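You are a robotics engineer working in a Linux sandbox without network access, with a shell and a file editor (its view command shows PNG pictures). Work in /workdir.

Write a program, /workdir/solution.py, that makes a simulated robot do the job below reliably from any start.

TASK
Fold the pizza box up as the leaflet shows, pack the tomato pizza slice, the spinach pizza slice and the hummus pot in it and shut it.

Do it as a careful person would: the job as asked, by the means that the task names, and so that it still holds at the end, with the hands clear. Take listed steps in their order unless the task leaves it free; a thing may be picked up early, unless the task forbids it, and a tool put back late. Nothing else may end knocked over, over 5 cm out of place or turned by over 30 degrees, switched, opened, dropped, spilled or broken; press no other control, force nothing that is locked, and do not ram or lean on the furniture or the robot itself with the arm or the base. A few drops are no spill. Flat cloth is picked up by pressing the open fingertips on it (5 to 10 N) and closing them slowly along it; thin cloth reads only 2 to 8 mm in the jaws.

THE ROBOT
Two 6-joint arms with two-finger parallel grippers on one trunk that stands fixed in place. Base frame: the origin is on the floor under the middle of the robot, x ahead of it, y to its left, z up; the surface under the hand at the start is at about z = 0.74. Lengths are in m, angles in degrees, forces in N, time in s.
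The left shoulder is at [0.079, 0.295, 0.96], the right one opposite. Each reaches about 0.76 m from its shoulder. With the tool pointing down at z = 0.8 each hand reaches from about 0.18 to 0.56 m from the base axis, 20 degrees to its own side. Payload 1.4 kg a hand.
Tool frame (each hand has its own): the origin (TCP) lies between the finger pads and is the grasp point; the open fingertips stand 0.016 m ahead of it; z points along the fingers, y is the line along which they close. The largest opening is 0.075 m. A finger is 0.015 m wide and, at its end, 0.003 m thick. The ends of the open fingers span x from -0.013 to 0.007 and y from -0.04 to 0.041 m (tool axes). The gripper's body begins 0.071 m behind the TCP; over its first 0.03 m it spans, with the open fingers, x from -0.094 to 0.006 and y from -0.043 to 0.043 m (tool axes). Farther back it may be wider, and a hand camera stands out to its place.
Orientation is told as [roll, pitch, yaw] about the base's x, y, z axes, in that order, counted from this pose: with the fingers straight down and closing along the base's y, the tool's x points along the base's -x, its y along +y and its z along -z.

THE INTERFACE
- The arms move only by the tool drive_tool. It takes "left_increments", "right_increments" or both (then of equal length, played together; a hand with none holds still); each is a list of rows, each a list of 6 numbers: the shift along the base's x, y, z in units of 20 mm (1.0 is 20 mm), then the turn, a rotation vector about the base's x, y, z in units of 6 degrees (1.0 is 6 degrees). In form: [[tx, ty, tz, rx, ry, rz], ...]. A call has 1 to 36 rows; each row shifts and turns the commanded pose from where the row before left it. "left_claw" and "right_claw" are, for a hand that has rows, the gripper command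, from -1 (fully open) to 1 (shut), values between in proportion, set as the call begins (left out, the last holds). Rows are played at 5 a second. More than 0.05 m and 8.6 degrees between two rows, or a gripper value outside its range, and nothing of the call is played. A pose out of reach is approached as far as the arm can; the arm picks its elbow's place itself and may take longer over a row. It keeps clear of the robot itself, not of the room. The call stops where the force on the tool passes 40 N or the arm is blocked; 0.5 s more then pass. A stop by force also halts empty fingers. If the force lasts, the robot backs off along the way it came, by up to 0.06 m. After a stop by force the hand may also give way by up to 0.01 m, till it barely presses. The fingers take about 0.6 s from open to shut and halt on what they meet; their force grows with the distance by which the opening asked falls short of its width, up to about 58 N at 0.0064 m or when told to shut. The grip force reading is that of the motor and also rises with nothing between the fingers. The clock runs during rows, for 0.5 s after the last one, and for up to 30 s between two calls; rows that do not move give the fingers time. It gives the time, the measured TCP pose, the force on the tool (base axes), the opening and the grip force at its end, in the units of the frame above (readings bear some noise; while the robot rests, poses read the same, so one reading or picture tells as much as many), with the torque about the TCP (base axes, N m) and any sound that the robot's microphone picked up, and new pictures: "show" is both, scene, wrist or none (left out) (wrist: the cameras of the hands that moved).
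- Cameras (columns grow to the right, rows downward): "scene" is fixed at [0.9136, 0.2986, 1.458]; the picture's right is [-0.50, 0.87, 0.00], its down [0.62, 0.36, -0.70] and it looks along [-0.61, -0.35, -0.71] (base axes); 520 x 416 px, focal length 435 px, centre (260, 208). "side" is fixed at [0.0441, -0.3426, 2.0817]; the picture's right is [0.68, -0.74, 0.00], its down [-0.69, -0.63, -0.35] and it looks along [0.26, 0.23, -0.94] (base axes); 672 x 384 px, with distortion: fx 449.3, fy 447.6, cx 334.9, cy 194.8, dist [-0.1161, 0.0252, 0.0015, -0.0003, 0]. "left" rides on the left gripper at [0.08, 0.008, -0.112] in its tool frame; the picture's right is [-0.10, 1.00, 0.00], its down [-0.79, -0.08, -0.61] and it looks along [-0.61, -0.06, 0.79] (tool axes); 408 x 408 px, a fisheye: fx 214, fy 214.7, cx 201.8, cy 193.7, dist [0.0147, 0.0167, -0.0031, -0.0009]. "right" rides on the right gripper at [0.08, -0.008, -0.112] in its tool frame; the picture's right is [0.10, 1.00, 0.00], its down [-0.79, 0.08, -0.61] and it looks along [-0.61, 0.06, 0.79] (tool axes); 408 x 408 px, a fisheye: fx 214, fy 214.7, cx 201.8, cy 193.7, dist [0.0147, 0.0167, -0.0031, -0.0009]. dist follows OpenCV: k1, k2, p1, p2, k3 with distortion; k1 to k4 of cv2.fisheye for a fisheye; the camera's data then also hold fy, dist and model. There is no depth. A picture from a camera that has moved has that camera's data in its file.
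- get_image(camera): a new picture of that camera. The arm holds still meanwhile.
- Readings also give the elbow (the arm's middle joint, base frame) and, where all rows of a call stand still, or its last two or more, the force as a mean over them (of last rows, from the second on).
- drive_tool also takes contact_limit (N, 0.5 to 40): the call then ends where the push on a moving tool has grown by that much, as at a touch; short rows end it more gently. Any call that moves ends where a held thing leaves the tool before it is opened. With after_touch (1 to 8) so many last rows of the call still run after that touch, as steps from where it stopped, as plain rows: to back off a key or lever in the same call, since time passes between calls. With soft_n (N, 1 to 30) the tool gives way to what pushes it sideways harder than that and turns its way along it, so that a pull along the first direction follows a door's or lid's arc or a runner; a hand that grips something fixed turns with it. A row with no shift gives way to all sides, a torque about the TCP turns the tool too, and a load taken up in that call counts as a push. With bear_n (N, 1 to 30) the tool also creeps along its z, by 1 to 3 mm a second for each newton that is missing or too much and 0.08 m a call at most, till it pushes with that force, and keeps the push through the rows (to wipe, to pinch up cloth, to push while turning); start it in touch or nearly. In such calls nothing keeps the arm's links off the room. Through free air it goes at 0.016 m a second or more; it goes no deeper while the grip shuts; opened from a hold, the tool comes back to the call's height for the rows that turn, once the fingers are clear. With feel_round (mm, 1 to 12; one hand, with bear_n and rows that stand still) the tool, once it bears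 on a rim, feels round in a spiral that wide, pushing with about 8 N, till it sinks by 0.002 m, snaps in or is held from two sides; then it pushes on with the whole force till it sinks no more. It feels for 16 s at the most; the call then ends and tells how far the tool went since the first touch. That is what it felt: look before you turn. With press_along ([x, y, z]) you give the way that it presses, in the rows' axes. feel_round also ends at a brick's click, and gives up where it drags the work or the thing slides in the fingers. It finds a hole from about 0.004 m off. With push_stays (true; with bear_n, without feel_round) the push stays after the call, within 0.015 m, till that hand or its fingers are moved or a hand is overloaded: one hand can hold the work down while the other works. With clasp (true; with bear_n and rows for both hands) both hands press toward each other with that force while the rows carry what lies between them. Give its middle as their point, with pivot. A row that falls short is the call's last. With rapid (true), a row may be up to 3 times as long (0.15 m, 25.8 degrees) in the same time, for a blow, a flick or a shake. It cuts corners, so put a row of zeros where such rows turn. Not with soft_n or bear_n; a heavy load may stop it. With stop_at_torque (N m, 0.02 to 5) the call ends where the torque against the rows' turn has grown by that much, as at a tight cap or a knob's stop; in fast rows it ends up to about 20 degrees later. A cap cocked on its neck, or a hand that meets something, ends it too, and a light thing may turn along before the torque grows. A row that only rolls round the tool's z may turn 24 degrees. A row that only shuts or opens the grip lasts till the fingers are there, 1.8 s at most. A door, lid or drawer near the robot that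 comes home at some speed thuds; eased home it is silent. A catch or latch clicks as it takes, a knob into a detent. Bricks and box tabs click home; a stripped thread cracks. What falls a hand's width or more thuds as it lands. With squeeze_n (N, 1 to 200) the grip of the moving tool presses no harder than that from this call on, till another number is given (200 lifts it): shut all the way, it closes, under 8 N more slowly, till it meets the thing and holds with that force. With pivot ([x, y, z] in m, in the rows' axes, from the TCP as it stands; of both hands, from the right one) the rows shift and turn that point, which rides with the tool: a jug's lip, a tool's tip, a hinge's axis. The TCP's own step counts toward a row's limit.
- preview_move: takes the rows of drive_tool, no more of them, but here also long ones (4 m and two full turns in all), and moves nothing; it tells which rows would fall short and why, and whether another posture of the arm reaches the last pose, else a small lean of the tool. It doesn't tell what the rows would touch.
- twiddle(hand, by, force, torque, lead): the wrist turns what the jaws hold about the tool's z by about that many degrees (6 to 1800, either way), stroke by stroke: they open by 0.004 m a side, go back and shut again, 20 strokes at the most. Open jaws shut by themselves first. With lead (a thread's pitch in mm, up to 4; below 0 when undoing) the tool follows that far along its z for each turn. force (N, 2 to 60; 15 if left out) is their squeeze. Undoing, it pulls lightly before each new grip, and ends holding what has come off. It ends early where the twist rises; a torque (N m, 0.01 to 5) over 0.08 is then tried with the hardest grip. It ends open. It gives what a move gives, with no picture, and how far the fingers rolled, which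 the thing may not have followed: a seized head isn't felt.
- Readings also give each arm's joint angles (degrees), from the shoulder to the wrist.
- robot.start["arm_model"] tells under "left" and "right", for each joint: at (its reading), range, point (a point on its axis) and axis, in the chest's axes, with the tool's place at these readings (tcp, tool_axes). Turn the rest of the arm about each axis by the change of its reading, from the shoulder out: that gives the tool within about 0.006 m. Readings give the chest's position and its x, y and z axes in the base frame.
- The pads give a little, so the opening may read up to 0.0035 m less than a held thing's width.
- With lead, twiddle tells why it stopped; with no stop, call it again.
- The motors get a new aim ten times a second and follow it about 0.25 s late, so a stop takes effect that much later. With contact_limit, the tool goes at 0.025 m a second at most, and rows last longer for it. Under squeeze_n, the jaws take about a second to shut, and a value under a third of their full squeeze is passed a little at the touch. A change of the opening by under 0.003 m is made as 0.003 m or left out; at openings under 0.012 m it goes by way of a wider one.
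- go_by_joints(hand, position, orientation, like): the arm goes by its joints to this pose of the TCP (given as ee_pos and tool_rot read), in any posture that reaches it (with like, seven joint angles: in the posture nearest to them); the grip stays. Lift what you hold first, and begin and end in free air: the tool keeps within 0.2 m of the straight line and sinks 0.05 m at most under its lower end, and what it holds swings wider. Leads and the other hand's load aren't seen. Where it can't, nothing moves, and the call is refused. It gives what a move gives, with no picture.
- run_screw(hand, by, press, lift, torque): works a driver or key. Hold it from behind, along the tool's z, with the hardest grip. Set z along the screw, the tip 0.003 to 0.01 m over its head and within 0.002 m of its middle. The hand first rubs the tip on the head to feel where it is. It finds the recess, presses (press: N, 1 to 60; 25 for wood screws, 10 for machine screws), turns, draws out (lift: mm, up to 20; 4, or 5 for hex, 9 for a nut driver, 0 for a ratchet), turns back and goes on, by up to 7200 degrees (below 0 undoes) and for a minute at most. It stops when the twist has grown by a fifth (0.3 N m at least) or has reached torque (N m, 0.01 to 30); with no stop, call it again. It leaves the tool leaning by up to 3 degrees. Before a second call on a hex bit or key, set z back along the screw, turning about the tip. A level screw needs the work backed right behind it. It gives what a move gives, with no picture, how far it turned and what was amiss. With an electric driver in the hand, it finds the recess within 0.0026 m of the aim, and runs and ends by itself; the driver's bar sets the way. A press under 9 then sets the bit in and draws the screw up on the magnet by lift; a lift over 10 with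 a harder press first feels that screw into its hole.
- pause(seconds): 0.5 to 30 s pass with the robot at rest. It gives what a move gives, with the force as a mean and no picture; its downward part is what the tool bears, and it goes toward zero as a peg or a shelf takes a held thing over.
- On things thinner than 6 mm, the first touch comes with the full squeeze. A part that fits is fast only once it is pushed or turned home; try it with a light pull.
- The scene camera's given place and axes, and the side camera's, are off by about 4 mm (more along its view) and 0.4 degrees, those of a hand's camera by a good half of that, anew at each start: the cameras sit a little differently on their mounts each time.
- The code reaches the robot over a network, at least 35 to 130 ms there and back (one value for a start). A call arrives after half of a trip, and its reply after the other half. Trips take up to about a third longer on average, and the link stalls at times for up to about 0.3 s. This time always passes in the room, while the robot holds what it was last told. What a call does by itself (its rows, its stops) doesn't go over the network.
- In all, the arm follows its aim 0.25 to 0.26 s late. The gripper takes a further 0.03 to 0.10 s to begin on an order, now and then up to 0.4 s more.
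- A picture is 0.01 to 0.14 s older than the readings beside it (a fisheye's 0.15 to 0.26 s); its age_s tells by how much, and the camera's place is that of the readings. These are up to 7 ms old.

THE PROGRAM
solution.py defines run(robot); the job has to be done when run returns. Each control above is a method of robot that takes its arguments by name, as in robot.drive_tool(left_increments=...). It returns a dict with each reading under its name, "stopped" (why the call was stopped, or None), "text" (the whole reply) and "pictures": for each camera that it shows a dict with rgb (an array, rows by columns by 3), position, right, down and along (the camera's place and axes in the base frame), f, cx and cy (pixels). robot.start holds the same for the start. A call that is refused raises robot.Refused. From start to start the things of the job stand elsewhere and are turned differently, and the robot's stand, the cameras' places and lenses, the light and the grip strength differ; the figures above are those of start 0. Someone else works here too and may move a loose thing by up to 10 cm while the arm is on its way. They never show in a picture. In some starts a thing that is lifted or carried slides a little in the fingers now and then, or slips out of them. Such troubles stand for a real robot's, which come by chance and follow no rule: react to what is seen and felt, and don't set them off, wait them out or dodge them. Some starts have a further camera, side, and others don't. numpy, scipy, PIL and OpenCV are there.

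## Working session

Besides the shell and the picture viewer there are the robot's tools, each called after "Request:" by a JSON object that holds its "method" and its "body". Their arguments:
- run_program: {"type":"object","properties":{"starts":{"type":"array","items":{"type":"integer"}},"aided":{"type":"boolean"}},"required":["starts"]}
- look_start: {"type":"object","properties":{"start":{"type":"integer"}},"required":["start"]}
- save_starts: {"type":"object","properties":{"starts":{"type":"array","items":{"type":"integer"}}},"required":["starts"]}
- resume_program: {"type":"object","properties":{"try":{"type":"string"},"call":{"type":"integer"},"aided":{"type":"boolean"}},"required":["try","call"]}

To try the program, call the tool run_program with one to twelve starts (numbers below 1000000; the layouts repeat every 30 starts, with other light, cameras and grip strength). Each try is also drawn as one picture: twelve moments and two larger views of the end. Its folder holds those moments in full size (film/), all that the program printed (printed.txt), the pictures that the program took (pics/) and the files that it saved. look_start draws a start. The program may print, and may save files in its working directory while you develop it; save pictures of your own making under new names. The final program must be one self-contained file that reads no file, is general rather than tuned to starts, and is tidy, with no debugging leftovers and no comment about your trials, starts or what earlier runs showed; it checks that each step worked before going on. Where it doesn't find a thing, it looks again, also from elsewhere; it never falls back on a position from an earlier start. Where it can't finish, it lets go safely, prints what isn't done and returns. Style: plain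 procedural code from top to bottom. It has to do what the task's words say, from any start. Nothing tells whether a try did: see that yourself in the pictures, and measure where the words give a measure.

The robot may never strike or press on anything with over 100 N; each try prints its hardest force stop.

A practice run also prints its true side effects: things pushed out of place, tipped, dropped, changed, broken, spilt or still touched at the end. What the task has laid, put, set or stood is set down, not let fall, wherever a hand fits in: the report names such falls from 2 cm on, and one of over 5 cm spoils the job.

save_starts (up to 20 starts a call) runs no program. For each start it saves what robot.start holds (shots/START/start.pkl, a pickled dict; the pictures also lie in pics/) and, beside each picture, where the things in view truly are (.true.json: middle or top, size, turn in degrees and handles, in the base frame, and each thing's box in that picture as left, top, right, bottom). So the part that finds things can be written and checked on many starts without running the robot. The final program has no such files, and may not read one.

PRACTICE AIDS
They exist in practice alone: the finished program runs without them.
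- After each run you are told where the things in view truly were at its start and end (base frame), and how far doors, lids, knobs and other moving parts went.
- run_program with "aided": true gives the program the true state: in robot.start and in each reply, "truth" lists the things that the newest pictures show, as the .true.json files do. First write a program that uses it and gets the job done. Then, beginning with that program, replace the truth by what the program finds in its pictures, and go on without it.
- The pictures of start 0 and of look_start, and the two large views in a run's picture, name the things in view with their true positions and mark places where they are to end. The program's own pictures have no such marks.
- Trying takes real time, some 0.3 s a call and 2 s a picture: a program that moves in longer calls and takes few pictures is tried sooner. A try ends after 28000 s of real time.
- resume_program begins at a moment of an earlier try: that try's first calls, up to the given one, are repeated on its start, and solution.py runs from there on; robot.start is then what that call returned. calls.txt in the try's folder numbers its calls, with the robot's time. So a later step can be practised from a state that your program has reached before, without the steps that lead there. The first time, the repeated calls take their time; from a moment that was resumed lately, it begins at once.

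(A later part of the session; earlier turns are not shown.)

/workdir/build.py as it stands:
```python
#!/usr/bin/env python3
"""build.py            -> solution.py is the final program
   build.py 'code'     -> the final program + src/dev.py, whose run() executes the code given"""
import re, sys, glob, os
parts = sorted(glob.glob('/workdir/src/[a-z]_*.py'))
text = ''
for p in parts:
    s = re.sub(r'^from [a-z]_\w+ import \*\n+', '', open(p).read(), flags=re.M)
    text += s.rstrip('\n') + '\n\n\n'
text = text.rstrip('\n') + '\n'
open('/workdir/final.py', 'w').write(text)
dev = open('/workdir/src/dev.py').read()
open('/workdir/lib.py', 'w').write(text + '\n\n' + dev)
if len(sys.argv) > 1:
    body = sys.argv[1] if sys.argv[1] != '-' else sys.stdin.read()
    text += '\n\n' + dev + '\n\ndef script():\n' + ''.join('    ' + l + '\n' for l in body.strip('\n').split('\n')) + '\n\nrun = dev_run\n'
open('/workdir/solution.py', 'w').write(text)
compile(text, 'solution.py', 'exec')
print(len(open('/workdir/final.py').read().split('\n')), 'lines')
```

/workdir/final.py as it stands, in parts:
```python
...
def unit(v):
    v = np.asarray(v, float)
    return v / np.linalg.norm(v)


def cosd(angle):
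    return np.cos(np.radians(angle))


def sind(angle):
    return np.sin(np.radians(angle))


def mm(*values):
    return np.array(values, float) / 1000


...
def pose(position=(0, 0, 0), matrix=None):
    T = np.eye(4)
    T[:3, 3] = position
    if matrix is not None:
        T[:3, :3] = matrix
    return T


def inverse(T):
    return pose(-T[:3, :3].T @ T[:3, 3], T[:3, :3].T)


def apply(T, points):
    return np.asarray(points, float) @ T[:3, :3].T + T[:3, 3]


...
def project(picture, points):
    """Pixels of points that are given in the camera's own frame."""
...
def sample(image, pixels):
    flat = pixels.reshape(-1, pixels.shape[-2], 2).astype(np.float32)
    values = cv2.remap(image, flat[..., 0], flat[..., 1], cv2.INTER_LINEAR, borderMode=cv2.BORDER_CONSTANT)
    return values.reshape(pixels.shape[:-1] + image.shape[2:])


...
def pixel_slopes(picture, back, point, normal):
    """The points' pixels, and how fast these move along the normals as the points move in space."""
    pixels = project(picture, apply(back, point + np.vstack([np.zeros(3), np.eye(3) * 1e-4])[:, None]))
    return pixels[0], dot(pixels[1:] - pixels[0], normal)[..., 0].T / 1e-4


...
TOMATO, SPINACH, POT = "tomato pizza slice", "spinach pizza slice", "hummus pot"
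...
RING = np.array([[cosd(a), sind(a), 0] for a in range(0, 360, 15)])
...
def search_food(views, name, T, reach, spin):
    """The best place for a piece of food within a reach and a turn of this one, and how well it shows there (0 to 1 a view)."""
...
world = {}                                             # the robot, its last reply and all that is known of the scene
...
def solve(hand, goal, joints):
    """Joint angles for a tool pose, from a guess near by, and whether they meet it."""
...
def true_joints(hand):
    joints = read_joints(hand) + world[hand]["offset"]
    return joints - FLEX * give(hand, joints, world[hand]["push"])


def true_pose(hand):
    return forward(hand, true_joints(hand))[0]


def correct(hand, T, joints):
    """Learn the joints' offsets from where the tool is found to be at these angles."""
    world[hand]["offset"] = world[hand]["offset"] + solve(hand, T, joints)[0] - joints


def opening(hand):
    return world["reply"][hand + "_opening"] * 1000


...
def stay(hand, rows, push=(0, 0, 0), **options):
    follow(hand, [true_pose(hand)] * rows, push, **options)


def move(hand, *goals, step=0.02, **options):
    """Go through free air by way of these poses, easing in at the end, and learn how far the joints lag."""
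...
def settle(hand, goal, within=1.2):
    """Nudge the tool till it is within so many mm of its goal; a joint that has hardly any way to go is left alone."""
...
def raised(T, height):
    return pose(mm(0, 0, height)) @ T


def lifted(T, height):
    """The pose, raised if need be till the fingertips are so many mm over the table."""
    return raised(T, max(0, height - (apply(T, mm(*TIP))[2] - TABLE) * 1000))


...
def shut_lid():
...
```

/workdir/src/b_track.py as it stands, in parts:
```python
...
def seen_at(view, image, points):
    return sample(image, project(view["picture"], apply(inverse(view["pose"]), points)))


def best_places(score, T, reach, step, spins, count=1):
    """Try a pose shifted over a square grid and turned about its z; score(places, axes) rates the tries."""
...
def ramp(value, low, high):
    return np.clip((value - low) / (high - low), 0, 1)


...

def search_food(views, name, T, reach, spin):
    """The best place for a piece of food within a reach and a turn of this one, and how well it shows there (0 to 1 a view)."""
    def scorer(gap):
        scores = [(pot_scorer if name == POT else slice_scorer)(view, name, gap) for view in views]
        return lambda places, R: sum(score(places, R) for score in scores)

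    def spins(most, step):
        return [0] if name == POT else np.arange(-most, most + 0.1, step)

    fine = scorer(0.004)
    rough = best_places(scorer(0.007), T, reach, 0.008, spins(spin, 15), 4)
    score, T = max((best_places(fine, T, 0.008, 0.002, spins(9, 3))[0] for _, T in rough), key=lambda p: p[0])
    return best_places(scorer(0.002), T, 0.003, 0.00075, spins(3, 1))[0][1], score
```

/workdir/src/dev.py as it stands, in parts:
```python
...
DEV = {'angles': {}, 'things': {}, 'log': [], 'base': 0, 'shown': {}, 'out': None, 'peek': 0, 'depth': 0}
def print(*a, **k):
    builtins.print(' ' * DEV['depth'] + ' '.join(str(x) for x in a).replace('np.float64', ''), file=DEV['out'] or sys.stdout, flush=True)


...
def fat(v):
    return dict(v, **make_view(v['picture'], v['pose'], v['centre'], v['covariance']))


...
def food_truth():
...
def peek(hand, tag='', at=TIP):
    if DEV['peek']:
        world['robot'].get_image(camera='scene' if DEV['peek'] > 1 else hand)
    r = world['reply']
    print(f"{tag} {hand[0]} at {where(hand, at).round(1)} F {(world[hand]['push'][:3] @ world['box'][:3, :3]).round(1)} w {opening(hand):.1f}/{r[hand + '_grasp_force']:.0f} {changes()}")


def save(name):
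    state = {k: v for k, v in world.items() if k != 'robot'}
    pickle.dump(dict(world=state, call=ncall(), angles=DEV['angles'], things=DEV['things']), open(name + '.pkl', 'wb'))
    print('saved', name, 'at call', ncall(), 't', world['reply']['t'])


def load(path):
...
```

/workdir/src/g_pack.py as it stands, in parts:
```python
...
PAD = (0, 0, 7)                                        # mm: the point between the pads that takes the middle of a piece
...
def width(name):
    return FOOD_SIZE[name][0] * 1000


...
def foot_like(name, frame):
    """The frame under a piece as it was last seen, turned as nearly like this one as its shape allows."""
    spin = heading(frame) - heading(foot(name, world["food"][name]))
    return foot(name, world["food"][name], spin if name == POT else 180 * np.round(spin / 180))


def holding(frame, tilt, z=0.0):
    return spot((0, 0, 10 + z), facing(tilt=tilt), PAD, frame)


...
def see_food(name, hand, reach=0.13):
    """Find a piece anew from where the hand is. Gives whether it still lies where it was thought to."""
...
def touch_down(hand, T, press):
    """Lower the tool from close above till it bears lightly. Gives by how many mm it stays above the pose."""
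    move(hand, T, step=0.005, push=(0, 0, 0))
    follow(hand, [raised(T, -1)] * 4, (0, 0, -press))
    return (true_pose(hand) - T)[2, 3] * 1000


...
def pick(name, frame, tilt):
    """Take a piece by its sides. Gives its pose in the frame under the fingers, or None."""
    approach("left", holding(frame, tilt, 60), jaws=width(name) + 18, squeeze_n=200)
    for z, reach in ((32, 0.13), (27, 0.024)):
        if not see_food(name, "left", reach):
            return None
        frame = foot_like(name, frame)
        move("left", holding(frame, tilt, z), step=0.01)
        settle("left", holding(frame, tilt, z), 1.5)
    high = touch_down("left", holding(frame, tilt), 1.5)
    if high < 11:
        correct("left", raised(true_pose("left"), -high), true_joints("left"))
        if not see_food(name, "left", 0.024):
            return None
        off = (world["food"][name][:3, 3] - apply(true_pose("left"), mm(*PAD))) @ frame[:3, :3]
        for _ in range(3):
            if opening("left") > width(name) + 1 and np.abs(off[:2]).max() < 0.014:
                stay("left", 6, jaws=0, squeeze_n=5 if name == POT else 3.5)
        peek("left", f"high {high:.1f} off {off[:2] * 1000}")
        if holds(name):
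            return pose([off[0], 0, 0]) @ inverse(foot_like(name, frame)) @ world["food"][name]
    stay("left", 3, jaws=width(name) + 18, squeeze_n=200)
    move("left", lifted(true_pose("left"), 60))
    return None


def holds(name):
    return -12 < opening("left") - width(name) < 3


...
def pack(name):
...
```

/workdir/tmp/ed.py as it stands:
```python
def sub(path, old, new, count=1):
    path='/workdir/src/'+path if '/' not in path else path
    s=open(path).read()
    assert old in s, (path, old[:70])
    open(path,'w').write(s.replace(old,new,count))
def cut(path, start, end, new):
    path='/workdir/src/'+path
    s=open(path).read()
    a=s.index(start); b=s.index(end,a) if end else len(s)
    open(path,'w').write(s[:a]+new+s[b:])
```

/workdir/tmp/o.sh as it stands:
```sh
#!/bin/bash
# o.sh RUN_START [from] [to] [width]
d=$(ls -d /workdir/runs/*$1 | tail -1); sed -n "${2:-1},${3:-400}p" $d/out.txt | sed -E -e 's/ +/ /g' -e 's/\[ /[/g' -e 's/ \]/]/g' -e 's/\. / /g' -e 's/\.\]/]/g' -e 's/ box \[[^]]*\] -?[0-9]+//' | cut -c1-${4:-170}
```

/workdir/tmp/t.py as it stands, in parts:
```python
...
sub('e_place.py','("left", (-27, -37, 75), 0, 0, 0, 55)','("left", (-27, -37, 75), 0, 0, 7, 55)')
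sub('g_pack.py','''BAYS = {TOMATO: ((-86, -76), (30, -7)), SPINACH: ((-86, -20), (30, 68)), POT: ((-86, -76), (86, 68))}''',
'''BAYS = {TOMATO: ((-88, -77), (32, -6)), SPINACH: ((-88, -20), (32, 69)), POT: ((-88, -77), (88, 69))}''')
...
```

View /workdir/tmp/m.png

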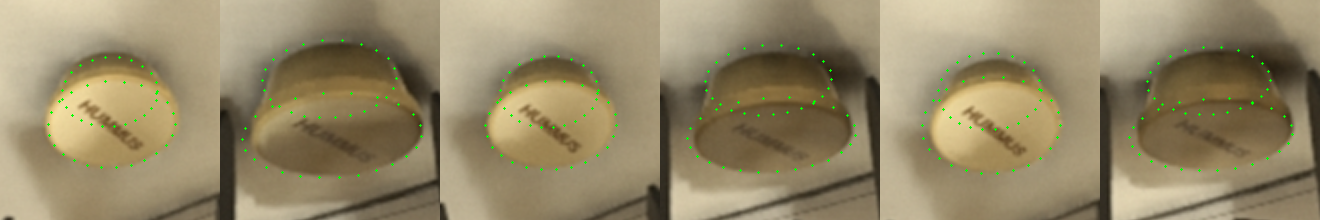

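```bash
cd /workdir && cat > tmp/pot3.py <<'EOF'
import sys; sys.path.insert(0,'/workdir'); sys.path.insert(0,'/workdir/tmp')
from pot2 import *
def fit_rim(view, T, zs=0.006):
    """edge fit of the lid's rim: x, y, z"""
    rgb=cv2.GaussianBlur(view['picture']['rgb'].astype(np.float32),(0,0),0.7)+10
    L=np.log(rgb); colour=np.dstack([L[...,1]-L[...,2],0.25*L[...,:2].mean(2)])
    R=np.array([[cosd(a),sind(a),0] for a in range(0,360,6)]); moved=np.zeros(3); prior=np.diag(np.array([.005,.005,zs])**-2.)
    for reach in (4,3,2,2):
        point=apply(T,R*.026); back=inverse(view['pose'])
        pixel,ahead=project(view['picture'],apply(back,np.stack([point,point+np.cross(T[:3,2],point-T[:3,3])*.02])))
        normal=(ahead-pixel)[:,::-1]*[-1,1]/np.linalg.norm(ahead-pixel,axis=1)[:,None]
        steps=np.arange(-reach-1,reach+1.01,.25)
        line=sample(colour,pixel[:,None]+steps[None,:,None]*normal[:,None])
        rise=np.linalg.norm(line[:,8:]-line[:,:-8],axis=2)
        error=steps[4:-4][rise.argmax(1)]; J=pixel_slopes(view['picture'],back,point,normal)[1]; step=np.zeros(3)
        for _ in range(4):
            w=.3*(rise.max(1)>.02)/(.5**2+(error-J@step)**2)
            step=np.linalg.solve(J.T@(J*w[:,None])+prior,J.T@(w*error)-prior@moved)
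        moved+=step; T=pose(step)@T
    return T,np.mean(np.abs(error-J@step)<.7)
D=[]
for f in sorted(glob.glob('/workdir/runs/*/food.pkl')):
    for k,l in enumerate(pickle.load(open(f,'rb'))):
        if l['name']==POT and l['true'] and l['views'][0]['pose'][2,3]<0.9: D.append((f"{f.split('/')[-2][:3]}#{k}",fat(l['views'][0]),np.array(l['true']['centre'][:2])))
lib.pot_scorer=pot_tracker
ims=[]
for tag,v,xy in [d for i,d in enumerate(D) if i%4<3][:21]:
    T,s=lib.search_food([v],POT,pose([*xy,.761]),.024,15)
    T2,sh=fit_rim(v,T)
    print(tag,round(v['pose'][2,3]*1000),round(s,2),(T[:2,3]-xy)*1000,(T2[:3,3]-[*xy,.761])*1000,round(sh,2))
    im=cv2.resize(v['picture']['rgb'],None,fx=3,fy=3,interpolation=cv2.INTER_CUBIC).copy()
    px=project(v['picture'],apply(inverse(v['pose']),apply(T2,np.vstack([RING*.026]))))
    for p in px: cv2.circle(im,tuple(((p+.5)*3-.5).round().astype(int).tolist()),1,(0,255,0),-1)
    c=((px.mean(0)+.5)*3).astype(int); r=140
    ims.append(np.pad(im,((r,r),(r,r),(0,0)))[c[1]:c[1]+2*r,c[0]:c[0]+2*r])
Image.fromarray(np.hstack(ims[1:6])).save('/workdir/tmp/m.png')
EOF
python3 tmp/pot3.py
```

```text
082#9 882 1.0 [ 4.2 -1.5] [-3.   3.   6.3] 0.78
082#10 852 0.98 [ 6.5 -2. ] [ 4.5 -0.4  2.4] 0.68
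082#11 818 0.97 [-4.   4.5] [ 2.7  1.3 -3.9] 0.57
082#14 877 1.0 [-3.   2.8] [-2.9  2.5 -1.2] 0.73
082#15 852 1.0 [-3.8  5.7] [-1.3  3.3 -3.1] 0.68
082#16 818 0.94 [-6.8  8.8] [ 2.1  3.1 -3.9] 0.75
082#19 875 1.0 [-8.8  5.2] [-3.5  3.2 -4.5] 0.72
082#20 851 1.0 [-6.   5.7] [-2.5  3.5 -3. ] 0.73
082#21 819 0.93 [-5.5  7.2] [ 2.2  3.3 -3.8] 0.73
082#24 883 1.0 [-4.5  4. ] [-2.3  4.2 -1.9] 0.72
082#25 850 1.0 [-4.8  6.5] [-1.4  4.  -3. ] 0.7
082#26 818 0.94 [-4.   6.5] [ 2.7  2.4 -4.1] 0.68
082#29 878 1.0 [-5.8  3.2] [-2.8  2.7 -3.4] 0.75
082#30 852 1.0 [-9.5  8.8] [-7.   6.4 -1.7] 0.48
082#31 818 0.92 [-9.   8.8] [ 1.5  1.9 -4.6] 0.73
082#34 878 1.0 [-3.8  4. ] [-2.1  4.1 -2.3] 0.7
082#35 850 1.0 [-3.8  7.8] [-1.2  5.3 -3.3] 0.73
082#36 818 0.93 [-4.8  7.2] [ 2.3  3.2 -3.8] 0.68
082#39 877 1.0 [-5.2  2.5] [-3.2  2.8 -2.5] 0.6
082#40 849 1.0 [-4.8  5.7] [-1.4  2.9 -3.7] 0.67
082#41 818 0.92 [-6.   6.7] [ 1.7  2.3 -3.8] 0.72
```

View /workdir/tmp/m.png

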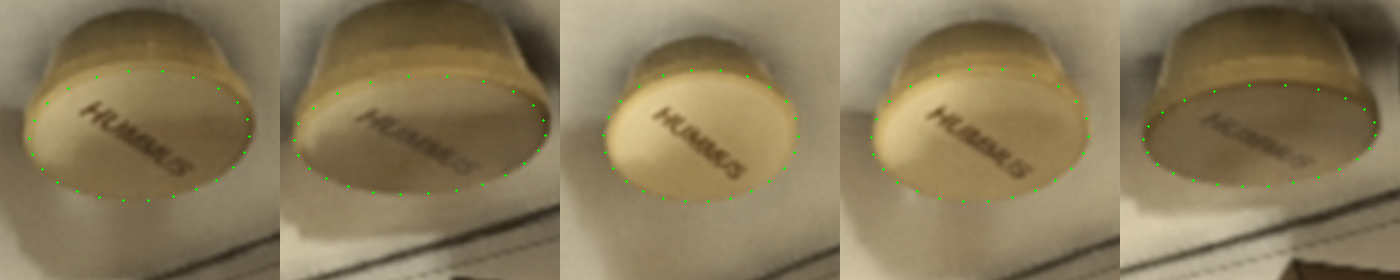

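```bash
cd /workdir && python3 - <<'EOF'
import sys; sys.path.insert(0,'tmp')
from ed import *
cut('b_track.py','def search_food(',None,'''def near_pot_scorer(view, name, gap):
    """Rates places near by how well the colour changes across the rims of the pot's lid and foot, in light or shade."""
    red, yellow = view["shade"][..., 0] - view["shade"][..., 1], view["shade"][..., 1] - view["shade"][..., 2]
    colour = np.dstack([yellow, 0.25 * view["shade"][..., :2].mean(2)])
    cream = ramp(yellow, 0.0, 0.06) * ramp(-yellow, -0.5, -0.4) * ramp(-red, -0.24, -0.18)

    def score(places, R):
        def at(image, points):
            return seen_at(view, image, places + points @ R.T)
        front = RING[RING @ R.T @ unit((view["pose"][:3, 3] - places.mean((0, 1))) * [1, 1, 0]) > 0.6]
        within, beyond = (np.vstack([RING * (0.026 + d), front * (0.02 + d) - [0, 0, 0.021]]) for d in (-gap, gap))
        rim = ramp(np.linalg.norm(at(colour, within) - at(colour, beyond), axis=2), 0.02, 0.12)
        even = ramp(-np.median(np.abs(at(yellow, within[:len(RING)]) - at(yellow, RING * 0.013)), 1), -0.09, -0.045)
        return (rim.mean(1) * even * at(cream, RING * 0.018).mean(1)) ** 1.7
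    return score


def fit_lid(view, T):
    """The place of the pot's lid, close by: its size in the picture tells the distance better than the table does."""
    shade = np.log(cv2.GaussianBlur(view["picture"]["rgb"].astype(np.float32), (0, 0), 0.7) + 10)
    colour = np.dstack([shade[..., 1] - shade[..., 2], 0.25 * shade[..., :2].mean(2)])
    rim, back = np.array([[cosd(a), sind(a), 0] for a in range(0, 360, 6)]) * 0.0255, inverse(view["pose"])
    prior, moved = np.eye(3) / 0.005 ** 2, np.zeros(3)
    for reach in (4, 3, 2, 2):
        point = apply(T, rim) + moved
        pixel, ahead = project(view["picture"], apply(back, np.stack([point, point + np.cross(T[:3, 2], rim @ T[:3, :3].T) / 50])))
        normal = (ahead - pixel)[:, ::-1] * [-1, 1] / np.linalg.norm(ahead - pixel, axis=1)[:, None]
        steps = np.arange(-reach - 1, reach + 1.01, 0.25)
        line = sample(colour, pixel[:, None] + steps[None, :, None] * normal[:, None])
        change = np.linalg.norm(line[:, 8:] - line[:, :-8], axis=2)
        error, J, step = steps[4:-4][change.argmax(1)], pixel_slopes(view["picture"], back, point, normal)[1], np.zeros(3)
        for _ in range(4):
            weight = 0.3 * (change.max(1) > 0.02) / (0.25 + (error - J @ step) ** 2)
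            step = np.linalg.solve(J.T @ (J * weight[:, None]) + prior, J.T @ (weight * error) - prior @ moved)
        moved += step
    return pose(moved * [1, 1, 0]) @ T


def search_food(views, name, T, reach, spin):
    """The best place for a piece of food within a reach and a turn of this one, and how well it shows there (0 to 1 a view)."""
    distance = np.linalg.norm(views[0]["pose"][:3, 3] - T[:3, 3])

    def scorer(gap):
        rater = slice_scorer if name != POT else near_pot_scorer if reach < 0.05 and distance < 0.25 else pot_scorer
        scores = [rater(view, name, gap) for view in views]
        return lambda places, R: sum(score(places, R) for score in scores)

    def spins(most, step):
        return [0] if name == POT else np.arange(-most, most + 0.1, step)

    fine = scorer(0.004)
    rough = best_places(scorer(0.007), T, reach, 0.008, spins(spin, 15), 4)
    score, T = max((best_places(fine, T, 0.008, 0.002, spins(9, 3))[0] for _, T in rough), key=lambda p: p[0])
    T = best_places(scorer(0.002), T, 0.003, 0.00075, spins(3, 1))[0][1]
    return fit_lid(views[0], T) if name == POT and reach < 0.05 and distance < 0.15 else T, score
''')
cut('g_pack.py','    high = touch_down("left", holding(frame, tilt), 1.5)\n    if high < 11:','def holds(','''    for astray in (0.0035 if name == POT else 0.008, 0.007 if name == POT else 0.014):
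        high = touch_down("left", holding(frame, tilt), 1.5)
        if high > 11:
            break
        correct("left", raised(true_pose("left"), -high), true_joints("left"))
        if not see_food(name, "left", 0.024):
            return None
        frame = foot_like(name, frame)
        off = (frame[:3, 3] - apply(true_pose("left"), mm(*PAD))) @ frame[:3, :3]
        peek("left", f"high {high:.1f} off {off[:2] * 1000}")
        if abs(off[0]) < astray and abs(off[1]) < astray + 0.003:
            for _ in range(3):
                if opening("left") > width(name) + 1:
                    stay("left", 6, jaws=0, squeeze_n=5 if name == POT else 3.5)
            peek("left", "shut")
            if holds(name):
                return pose([off[0], 0, 0]) @ inverse(frame) @ world["food"][name]
            break
        move("left", raised(true_pose("left"), 9), holding(frame, tilt, 9), step=0.006)
        settle("left", holding(frame, tilt, 9))
    stay("left", 3, jaws=width(name) + 18, squeeze_n=200)
    move("left", lifted(true_pose("left"), 60))
    return None


''')
EOF
./build.py - <<'EOF'
load('082_start14/02_pack_spinach_pizza_slice')
print(food_truth())
pack(POT)
print(food_truth())
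DEV['peek']=2
shut_lid()
print(food_truth())
EOF
```

```text
2068 lines
```

Request:
{"method": "resume_program", "body": {"try": "082_start14", "call": 544, "aided": true}}

```text
start 14: the program ran to its end; ended at 1213 s after 142 calls; force stops 0; side effects: hummus pot was let fall 4 cm into its place; picture: runs/083_start14/film.png
truly, at the start (base frame, m): pizza box middle [0.429, -0.143, 0.741], turned 141.0 degrees; tomato pizza slice middle [0.331, 0.203, 0.748], turned 167.0 degrees; pizza box inside top [0.428, -0.145, 0.743], turned 141.0 degrees; spinach pizza slice middle [0.458, 0.129, 0.748], turned -101.0 degrees; hummus pot middle [0.589, 0.051, 0.75], turned 6.0 degrees; pizza box right back ear middle [0.272, -0.153, 0.741], turned to 0.0 degrees (shut 90.0, open 0.0); pan support middle [0.409, 0.244, 0.781], turned 90.0 degrees; pizza box back wall middle [0.363, -0.226, 0.741], turned to -0.0 degrees (shut 90.0, open 0.0); pizza box right front ear middle [0.406, 0.013, 0.741], turned to -0.0 degrees (shut 90.0, open 0.0); pizza box right lid wing middle [0.215, -0.241, 0.741], turned to 0.0 degrees (shut 90.0, open 0.0); pizza box right side middle [0.338, -0.071, 0.741], turned to 0.0 degrees (shut 90.0, open 0.0); pan support middle [0.453, 0.244, 0.781], turned 90.0 degrees; pizza box lid middle [0.299, -0.305, 0.741], turned to 0.0 degrees (shut 90.0, open 0.0); pan support middle [0.497, 0.244, 0.781], turned 90.0 degrees; drying block middle [0.475, 0.258, 0.752], turned -90.0 degrees; pizza box left back ear middle [0.453, -0.298, 0.741], turned to 0.0 degrees (shut 90.0, open 0.0)
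truly, at the end (base frame, m): pizza box middle [0.383, -0.037, 0.741], turned -170.0 degrees; tomato pizza slice middle [0.362, -0.077, 0.751], turned -81.0 degrees; pizza box inside top [0.383, -0.039, 0.743], turned -170.0 degrees; spinach pizza slice middle [0.352, -0.011, 0.751], turned -80.0 degrees; hummus pot middle [0.582, 0.041, 0.75], turned 5.0 degrees; pizza box wall top middle [0.369, 0.041, 0.791], turned to 82.2 degrees (shut 90.0, open 0.0); pizza box inner wall middle [0.37, 0.037, 0.767], turned to 96.9 degrees (shut 90.0, open 0.0); pizza box front wall middle [0.369, 0.044, 0.766], turned to 89.5 degrees (shut 90.0, open 0.0); pizza box lid flap middle [0.393, -0.097, 0.939], turned to 48.8 degrees (shut 90.0, open 0.0); pizza box right side middle [0.292, -0.052, 0.766], turned to 89.3 degrees (shut 90.0, open 0.0); pizza box right lid wing middle [0.309, -0.127, 0.854], turned to 88.4 degrees (shut 90.0, open 0.0); pizza box lid middle [0.399, -0.131, 0.855], turned to 51.1 degrees (shut 90.0, open 0.0); pizza box left side middle [0.473, -0.021, 0.766], turned to 89.0 degrees (shut 90.0, open 0.0); pizza box left lid wing middle [0.482, -0.097, 0.854], turned to 87.4 degrees (shut 90.0, open 0.0); pizza box right back ear middle [0.333, -0.126, 0.766], turned to 86.6 degrees (shut 90.0, open 0.0); pizza box back wall middle [0.399, -0.132, 0.761], turned to 51.4 degrees (shut 90.0, open 0.0)
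truly, parts that move: pizza box right back ear turns from 90 (shut) to 0 (open) degrees: 0 at the start, 0 to 90.1 on the way, 86.6 at the end; pizza box back wall turns from 90 (shut) to 0 (open) degrees: -0 at the start, -0 to 90.5 on the way, 51.4 at the end; pizza box right front ear turns from 90 (shut) to 0 (open) degrees: -0 at the start, -0 to 89.6 on the way, 89.6 at the end; pizza box right lid wing turns from 90 (shut) to 0 (open) degrees: 0 at the start, 0 to 88.5 on the way, 88.4 at the end; pizza box right side turns from 90 (shut) to 0 (open) degrees: 0 at the start, 0 to 89.4 on the way, 89.3 at the end; pizza box lid turns from 90 (shut) to 0 (open) degrees: 0 at the start, -0.3 to 85.4 on the way, 51.1 at the end; pizza box left back ear turns from 90 (shut) to 0 (open) degrees: 0 at the start, 0 to 90.2 on the way, 87.9 at the end; pizza box wall top turns from 90 (shut) to 0 (open) degrees: 82.1 at the start, 82.1 to 82.2 on the way, 82.2 at the end
```

```bash
cd /workdir && tmp/o.sh _start14
```

```text
t [-27 -41 11] 90 | s [-27 22 11] 90 | h [212 75 10] 178
> pack hummus pot
 > fetch hummus pot
 grip 14.2 [586 53.2] -30 27
 > pick hummus pot 27
 high 9.0 off [-4.5 2.2] l at [224.3 71.4 2] F [0 0 -1.5] w 69.6/0 
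 high 0.4 off [1.8 1.5] l at [218.8 75.7 1.9] F [0 0 -1.5] w 69.6/0 
 shut l at [217.8 74.9 2.2] F [0 0 0] w 51.0/6 
 > put hummus pot 27
 STOPPED stopped in row 8 (left hand): the held thing left the tool; the commanded pose is now the 
 food#4 hummus 1.27 err [-6 1]
 look#0 left 0.88 corr [0 -2 4] err [-2 2] -0.4 
 t [-26.2 -38.5] -90
 s [-26.3 25.2] -88
saved 01_pack_hummus_pot at call 575 t 1094.5
t [-27 -40 11] 90 | s [-26 24 11] 90 | h [203 67 10] 177
> shut_lid 
 > lower_lid 
 look#1 left 0.86 corr [4 0 5] err [-2 4] -1.0 
 look#2 right 0.94 corr [1 1 1] err [-2 7] -1.1 
 [-214 131 33 0 0 0] r at [0.5 -213.2 130.9] F [-0 0.3 0.3] w 0.0/37 {back: 46}
 [-166 164 38 0 0 0] r at [-0.2 -164.5 163.7] F [-0 0.4 0.2] w 0.0/37 {back: 61, lid: 3}
 [-122 181 40 0 0 0] r at [-0.6 -123.4 178.7] F [-0 0.5 0.1] w 0.0/36 {back: 74}
 [-121 114 42 0 1 -0] r at [-2.9 -122.3 113.5] F [-0 0.8 -0.5] w 0.0/37 {back: 69, fbe: 88}
 [-117 115 45 75 1 0] r at [-0.4 -115.7 117.2] F [-0 1 0] w 74.2/0 {nbe: 88, back: 73}
 [-66 119 46 75 2 -1] r at [-2.5 -67.4 114.5] F [0 2 -1.1] w 74.2/0 {back: 90, lid: 14, fbe: 90}
 [-48 112 46 75 2 -2] r at [-1.2 -51.1 107.1] F [0 1.7 -1.6] w 74.2/0 {lid: 29}
 [-33 101 44 75 1 -2] r at [-1.7 -37.6 96.7] F [-0 1.2 -2] w 74.2/0 {lid: 45}
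 [-24 91 42 75 1 -2] r at [-2.1 -28.3 85.9] F [0 0.8 -2.2] w 74.2/0 {lid: 58}
 [-15 91 40 75 1 -2] r at [-0.5 -20.9 83.6] F [-0 0.8 -2] w 74.2/0 {lid: 64}
 [-10 81 32 75 1 -2] r at [-0.5 -16.8 78.3] F [-0 0.8 -2] w 74.2/0 {lid: 68}
 look#3 left 0.87 corr [-5 -1 -2] err [-11 7] 0.2 
 > tuck 
 [68 57 16] want [80.2 77] l at [-1.4 92.9 71.3] F [-0.2 -1.7 0.4] w 0.0/38 {flap: 65}
 want [-9.7 81] r at [4.9 -18 80.1] F [-0.3 1 -2.4] w 74.5/0 
 [68 66 16] want [76.1 70.1] l at [-2 81.9 67.1] F [-0.2 -2.7 0.3] w 0.0/38 {back: 88, flap: 81}
 want [-9.7 81] r at [4.7 -18.9 81.2] F [-0.5 2.3 -2.7] w 74.2/0 
 [68 75 16] want [72.3 64.1] l at [-2.2 73 63.7] F [-0.1 -3.5 0.1] w 0.0/38 {flap: 96}
 want [-9.7 81] r at [4.5 -18.1 81.5] F [-0.7 3 -3] w 74.2/0 
 [68 84 16] want [69.8 59.3] l at [-2.7 66.1 61.3] F [0.1 -4 -0.2] w 0.0/39 {flap: 107}
 want [-9.7 81] r at [4 -17.5 81.5] F [-0.9 3.5 -3.3] w 74.2/0 
 [68 94 16] want [66.8 55.8] l at [-2.2 64.2 57.8] F [0.3 -4.6 -0.5] w 0.0/38 {back: 85, lid: 72}
 want [-9.7 81] r at [2 -17.8 80.1] F [-1 4.1 -3.5] w 74.2/0 
 [68 103 16] want [62.7 53.7] l at [-2.5 64 56.2] F [0.5 -5.5 -0.8] w 0.0/39 {flap: 104}
 want [-9.7 81] r at [2.8 -18.6 79.9] F [-1.1 5 -3.6] w 74.2/0 
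 [68 112 16] want [58.1 53] l at [-2.5 64 55.8] F [0.6 -6 -1.3] w 0.0/38 
 want [-9.7 81] r at [2.1 -18.8 78.7] F [-1.3 5.5 -3.5] w 74.5/0 
 [68 112 14] want [57.9 55] l at [-2.6 64 55.9] F [0.7 -6.5 -1.2] w 0.0/38 
 want [-9.7 81] r at [2.8 -18.9 80] F [-1.4 6 -3.5] w 74.5/1 
 [71 110 10] want [59.6 51.5] l at [-3 64.7 54] F [0.9 -7 -1.6] w 0.0/38 
 want [-8.2 77.2] r at [2.5 -18.5 77.9] F [-1.5 6.9 -3.8] w 73.9/0 
 [74 107 2] want [60.9 51.8] l at [-3.1 66.5 49.9] F [1 -7.3 -1.2] w 0.0/38 {lid: 75, flap: 100}
 want [-6.9 73.3] r at [2.8 -16.7 76.9] F [-1.5 7.4 -7] w 73.9/0 
 [77 105 -6] want [62.5 52.1] l at [-2.2 67.2 50.5] F [1.1 -7.5 -0.6] w 0.0/38 
 want [-5.8 69.4] r at [2.3 -15.2 74] F [-1.6 7.7 -7.8] w 73.9/0 
 [80 102 -13] want [64.5 51.2] l at [-1.9 68 49.3] F [1.1 -7.6 -0.2] w 0.0/38 
 want [-4.9 65.4] r at [2.1 -14.4 72.5] F [-1.6 8 -8.9] w 73.7/0 
 left off r at [2.4 -16.3 72.8] F [0 0 -4] w 74.5/1 {flap: 61}
 press 5 r at [1.1 -5.3 57.1] F [-0 0.5 -5] w 74.5/0 {back: 90, lid: 84, flap: 48}
 press 6 r at [1.2 -5.3 56.1] F [-0 0.5 -6] w 74.2/0 {flap: 44}
 press 7 r at [1.1 -5.1 55.2] F [-0 0.5 -7] w 74.5/0 {flap: 41}
 look#4 left,right 0.77 corr [1 -1 6] [1 -5 0] err [-6 -15] 0.0 {back: 51, lid: 51, fbe: 88, flap: 49} OFF {back: 73/51, lid: 31/51, flap: 72/49}
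saved 02_shut_lid at call 686 t 1213.0
t [-28 -36 11] 89 | s [-26 31 11] 90 | h [210 42 10] 175
end: call 686 t 1213.0 real 137 s cpu 13 s
```

View /workdir/runs/083_start14/film.png

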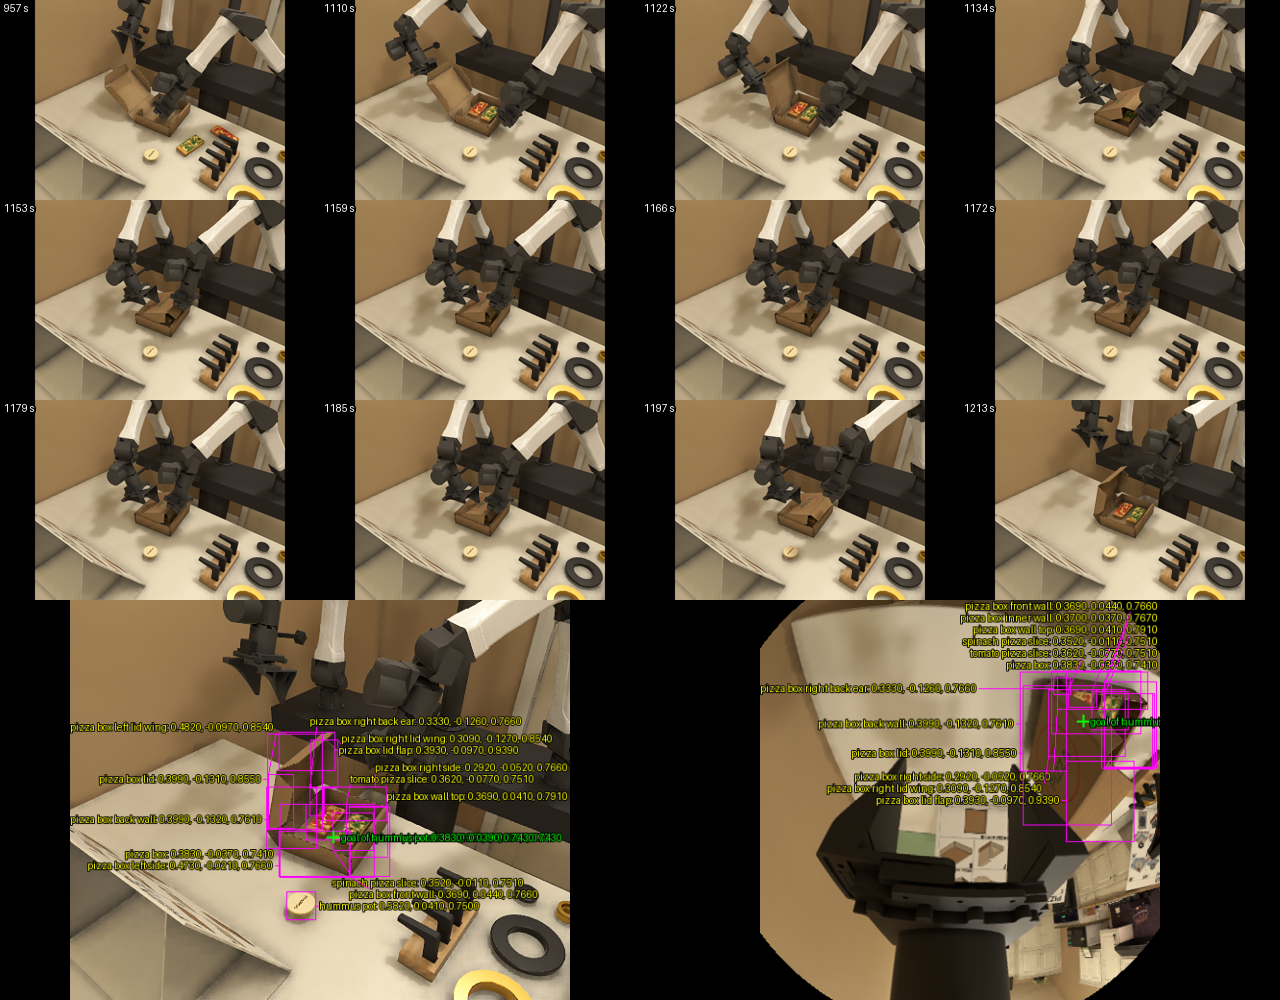

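```bash
cd /workdir && sed -n '560,572p;640,668p' runs/083_start14/calls.txt | cut -c1-200; ls -d runs/06[3-6]*; ls runs/065*/; grep -n "^def " runs/065*/solution.py | tail -30
```

```text
560 1067.1 s drive_tool
561 1068.3 s drive_tool
562 1069.5 s drive_tool
563 1070.8 s drive_tool
564 1072.5 s drive_tool
565 1074.2 s drive_tool
566 1074.3 s get_image
567 1077.0 s drive_tool
568 1079.9 s drive_tool
569 1084.9 s drive_tool
570 1089.5 s drive_tool
571 1089.5 s get_image
572 1089.6 s get_image
640 1169.0 s drive_tool
641 1169.0 s get_image
642 1169.0 s get_image
643 1170.6 s drive_tool
644 1172.2 s drive_tool
645 1172.2 s get_image
646 1172.3 s get_image
647 1173.8 s drive_tool
648 1175.4 s drive_tool
649 1175.5 s get_image
650 1175.5 s get_image
651 1177.1 s drive_tool
652 1178.6 s drive_tool
653 1178.7 s get_image
654 1178.7 s get_image
655 1180.3 s drive_tool
656 1181.8 s drive_tool
657 1181.9 s get_image
658 1181.9 s get_image
659 1183.5 s drive_tool
660 1185.1 s drive_tool
661 1185.1 s get_image
662 1185.2 s get_image
663 1186.7 s drive_tool
664 1188.3 s drive_tool
665 1188.3 s get_image
666 1188.4 s get_image
667 1189.4 s drive_tool
668 1190.1 s drive_tool
runs/063_start28
runs/064_start28
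runs/065_start28
runs/066_start0
runs/066_start1
runs/066_start2
calls.txt
film
film.png
log.pkl
lowered.pkl
out.txt
pics
printed.txt
ready.pkl
solution.py
tucked.pkl
4:def run(robot):
```

```bash
cd /workdir && cat runs/065_start28/solution.py | head -90 | cut -c1-220; sed -E -e 's/ +/ /g' runs/065_start28/out.txt | tail -42 | cut -c1-190
```

```text
import sys; sys.path.insert(0,'/workdir/src')
from d_fold import *
print=quiet()
def run(robot):
    dev_start(robot,'/workdir/runs/062_start28/raised.pkl'); world['strict']=True; world['wide']=True
    lower_lid(); tuck(); tuck2()
    dump()
look left 85 / 106 corr [ 4. -1. -0.1] tips [[2.6, 111.2, 51.7], [2.6, 111.2, 51.7]] {'ns': 89, 'nfe': 90, 'front': 89, 'top': 91, 'nbe': 85, 'back': 40, 'inner': 88, 'fs': 89, 'fbe': 85, 'f
holding [-1.4 87.4 34.7] {'back': 39} [0.381, -0.047] -172.0 w 0.0 g 43.2 F [0.4, 0.5, 1.6]
look right 99 / 127 corr [ 1.4 -1.5 -3.7] tips [[1.9, -274.3, 202.3], [1.9, -274.3, 202.3]] {} [0.381, -0.047, 0.741] -172.0 0 F [-9.4, 2.7, -2.7] g 43.3
[-214. 131. 33. 0. 0. 0.] [ 0.8 -213. 131. ] [ 0.8 -214.7 129.9] {'back': 45} [0.383, -0.053] -172.0 w 0.0 g 43.1 F [-0.7, -0.9, -3.0]
[-166. 164. 38. 0. 0. 0.] [ -0.5 -164.9 162.9] [ -0.5 -166.5 161.7] {'nbe': 87, 'back': 59, 'lid': 5} [0.383, -0.052] -172.0 w 0.0 g 43.3 F [8.4, -2.7, 0.0]
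[-122. 181. 40. 0. 0. 0.] [ 0.7 -121.9 178.9] [ 0.7 -123.5 177.7] {'nbe': 88, 'back': 72, 'lid': 7} [0.383, -0.052] -172.0 1 w 0.0 g 43.0 F [8.5, -1.8, -0.5]
[-115. 116. 42. 0. 1. -0.] [ -1.6 -115.8 114.5] [ -1.6 -117.3 113.1] {'back': 70, 'fbe': 88} [0.384, -0.052] -172.0 w 0.0 g 43.0 F [-1.1, -0.7, 3.2]
[-111. 117. 45. 75. 1. 0.] [ 0.5 -111.2 118. ] [ 0.6 -165.8 63.7] {'back': 72} [0.384, -0.051] -171.0 1 w 74.8 g 0.0 F [-8.1, 2.2, 1.4]
[-66. 119. 46. 75. 2. -1.] [ -1. -65.6 116.1] [ -1.1 -119.4 61. ] {'nbe': 90, 'back': 90, 'fbe': 90, 'lid': 15} [0.385, -0.052] -172.0 1 w 74.8 g 0.0 F [7.8, -3.0, -2.3]
[-48. 112. 46. 75. 2. -1.] [ -0.2 -50.3 108.8] [ -0.2 -104.2 53.7] {'lid': 29} [0.385, -0.052] -172.0 5 w 74.8 g 0.1 F [2.2, -5.0, 2.8]
[-33. 101. 44. 75. 1. -2.] [ -0.3 -39.4 93.9] [ -0.4 -96.1 41.7] {'lid': 45} [0.384, -0.047] -172.0 2 w 74.8 g 0.0 F [1.9, -3.8, 2.1]
[-24. 91. 42. 75. 1. -2.] [ 0.2 -31. 85.3] [ 0.4 -89.7 35.4] {'lid': 56} [0.384, -0.045] -172.0 w 74.8 g 0.0 F [-0.3, -3.3, 3.9]
saved lowered at call 754
rear L [-2.5 88. 34. ] [-0. -0.8 -0. ] R [ 1.3 -22.2 89.4] [ 1.5 -79.3 37.8] {'lid': 58} [0.384, -0.045] -172.0 w 0.0 g 42.8 F [-0.6, 2.8, 4.1]
left off L [ -0.4 124.4 71.5] [0. 0. 0.] R [ -0.7 -19. 92.5] [ -0.5 -75. 39.6] {'lid': 55} [0.382, -0.041] -172.0 w 0.0 g 42.8 F [-1.1, 0.1, -4.3]
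19 L [ -0.2 124.3 71.8] [0. 0. 0.] R [ 0.1 -8. 75.9] [ 0.2 -75.4 38.6] {'lid': 72} [0.382, -0.038] -172.0 w 0.0 g 43.1 F [0.4, 0.6, -4.0]
look left 5 / 9 corr [0. 0. 0.] tips [[-2.6, 117.5, 71.0], [-2.6, 117.5, 71.0]] {} [0.382, -0.038, 0.741] -172.0 0 F [0.4, 0.6, -4.0] g 43.1
saved ready at call 766
[103. 68. 19. 0. 0.] e 6.6 L [ -2.7 107.3 63.7] [0. 0. 0.] R [ 0.9 -10.5 76.5] [ 1.5 -78.1 39.7] {'lid': 71, 'flap': 50} [0.384, -0.031] -171.0 w 0.0 g 42.6 F [-5.7, 3.6, 1.7]
[92. 68. 19. 1.5 0. ] e 14.1 L [ -2.8 103.9 60.1] [ 0. -1.5 0. ] R [ 0.8 -10.4 76.8] [ 1.5 -78. 39.9] {'flap': 58} [0.384, -0.031] -171.0 w 0.0 g 43.2 F [-6.4, 7.2, -0.3]
[82. 70. 19. 3. 0.3] e -0.2 L [-4. 86.9 64.4] [-0. -4.4 0. ] R [-0.3 -3.1 84.7] [ -0.2 -68.8 44.6] {'lid': 63, 'flap': 100} [0.382, -0.021] -171.0 w 0.0 g 43.3 F [-6.3, 7.9, -1.3]
[74. 72. 19. 4.5 0.6] e -7.1 L [-3.8 75.4 68.6] [-0. -5.9 0. ] R [-0.8 0.3 86.9] [ -0.7 -64.7 45.6] {'lid': 60, 'flap': 120} [0.381, -0.016] -171.0 w 0.0 g 42.7 F [-8.1, 12.0, -0.9]
[68. 73. 19. 5.5 0.7] e -1.2 L [-4.2 74.3 68.8] [-0. -6.2 0. ] R [-0.4 -0.7 87. ] [ -0.4 -65.7 45.8] {'back': 89, 'lid': 61} [0.381, -0.016] -171.0 w 0.0 g 42.9 F [-8.7, 13.4, -0.1]
[68. 73. 19. 5.5 0.7] e -1.3 L [-3.5 74.2 69.5] [-0. -6.1 0. ] R [-0.4 -0.7 87.1] [ -0.4 -65.7 45.9] {} [0.381, -0.016] -171.0 w 0.0 g 43.1 F [-4.2, 11.4, -1.6]
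[69. 64. 15.5 5.5 0.7] e 0.7 L [-3.8 74.1 63. ] [-0. -5.9 0. ] R [-0.3 -2.3 84.6] [ -0.6 -69.8 47.5] {'back': 85, 'lid': 68, 'flap': 118} [0.381, -0.016] -171.0 w 0.0 g 42.5 F [-0.5, 6.9, 3.
[70. 57. 12.5 5.5 0.7] e 3.2 L [-4.1 77.8 54.7] [-0. -6. 0.] R [ 0. -1. 81.2] [ -0.4 -70.4 47.9] {'lid': 71, 'flap': 114} [0.381, -0.016] -171.0 w 0.0 g 43.2 F [-1.9, 8.1, 4.3]
[70. 57. 9. 4. 1.5] e 0.9 L [-3.5 77.1 55. ] [-0. -4.8 0. ] R [ 1.6 1.5 82.2] [ 1.4 -69.4 52. ] {} [0.382, -0.017] -170.0 w 0.0 g 43.0 F [-3.0, 8.5, -1.3]
[85. 62. 8. 0. 2.] e 1.4 L [-4.5 90.4 60. ] [0. 0. 0.] R [ 1.8 -0.4 67.2] [ 1.4 -73.1 41.9] {'back': 87, 'lid': 84, 'flap': 92} [0.382, -0.023] -170.0 w 0.0 g 43.2 F [4.7, -3.5, -2.3]
saved tucked at call 796
press 5 L [ -0.2 110.2 112.4] [0. 0. 0.] R [ 1.2 -1.6 57.1] [ 1.5 -75.8 36.4] {'lid': 92, 'flap': 87} [0.382, -0.025] -170.0 w 0.0 g 42.5 F [0.1, -1.6, -3.4]
press 7 L [ 0.3 110.2 112.6] [0. 0. 0.] R [ 1.2 -1.3 53.7] [ 1.6 -76.4 36.7] {'back': 88, 'lid': 95, 'flap': 85} [0.382, -0.026] -170.0 w 0.0 g 43.6 F [-0.6, -1.7, -4.3]
press 8 L [ 0.6 110.1 112.9] [0. 0. 0.] R [ 1.4 -1.3 53.6] [ 1.6 -76.9 39. ] {} [0.382, -0.026] -170.0 w 0.0 g 43.6 F [0.7, -0.9, -3.0]
off L [ 0.9 109.9 113.6] [0. 0. 0.] R [ -0.2 -4. 140.6] [ -0. -79.8 127.2] {} [0.382, -0.026] -170.0 w 0.0 g 43.3 F [0.2, -1.5, -3.4]
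later L [ 0.9 109.9 113.6] [0. 0. 0.] R [ -0.2 -4. 140.6] [ -0. -79.8 127.2] {} [0.382, -0.026] -170.0 w 0.0 g 43.3 F [0.2, -1.5, -3.4]
```

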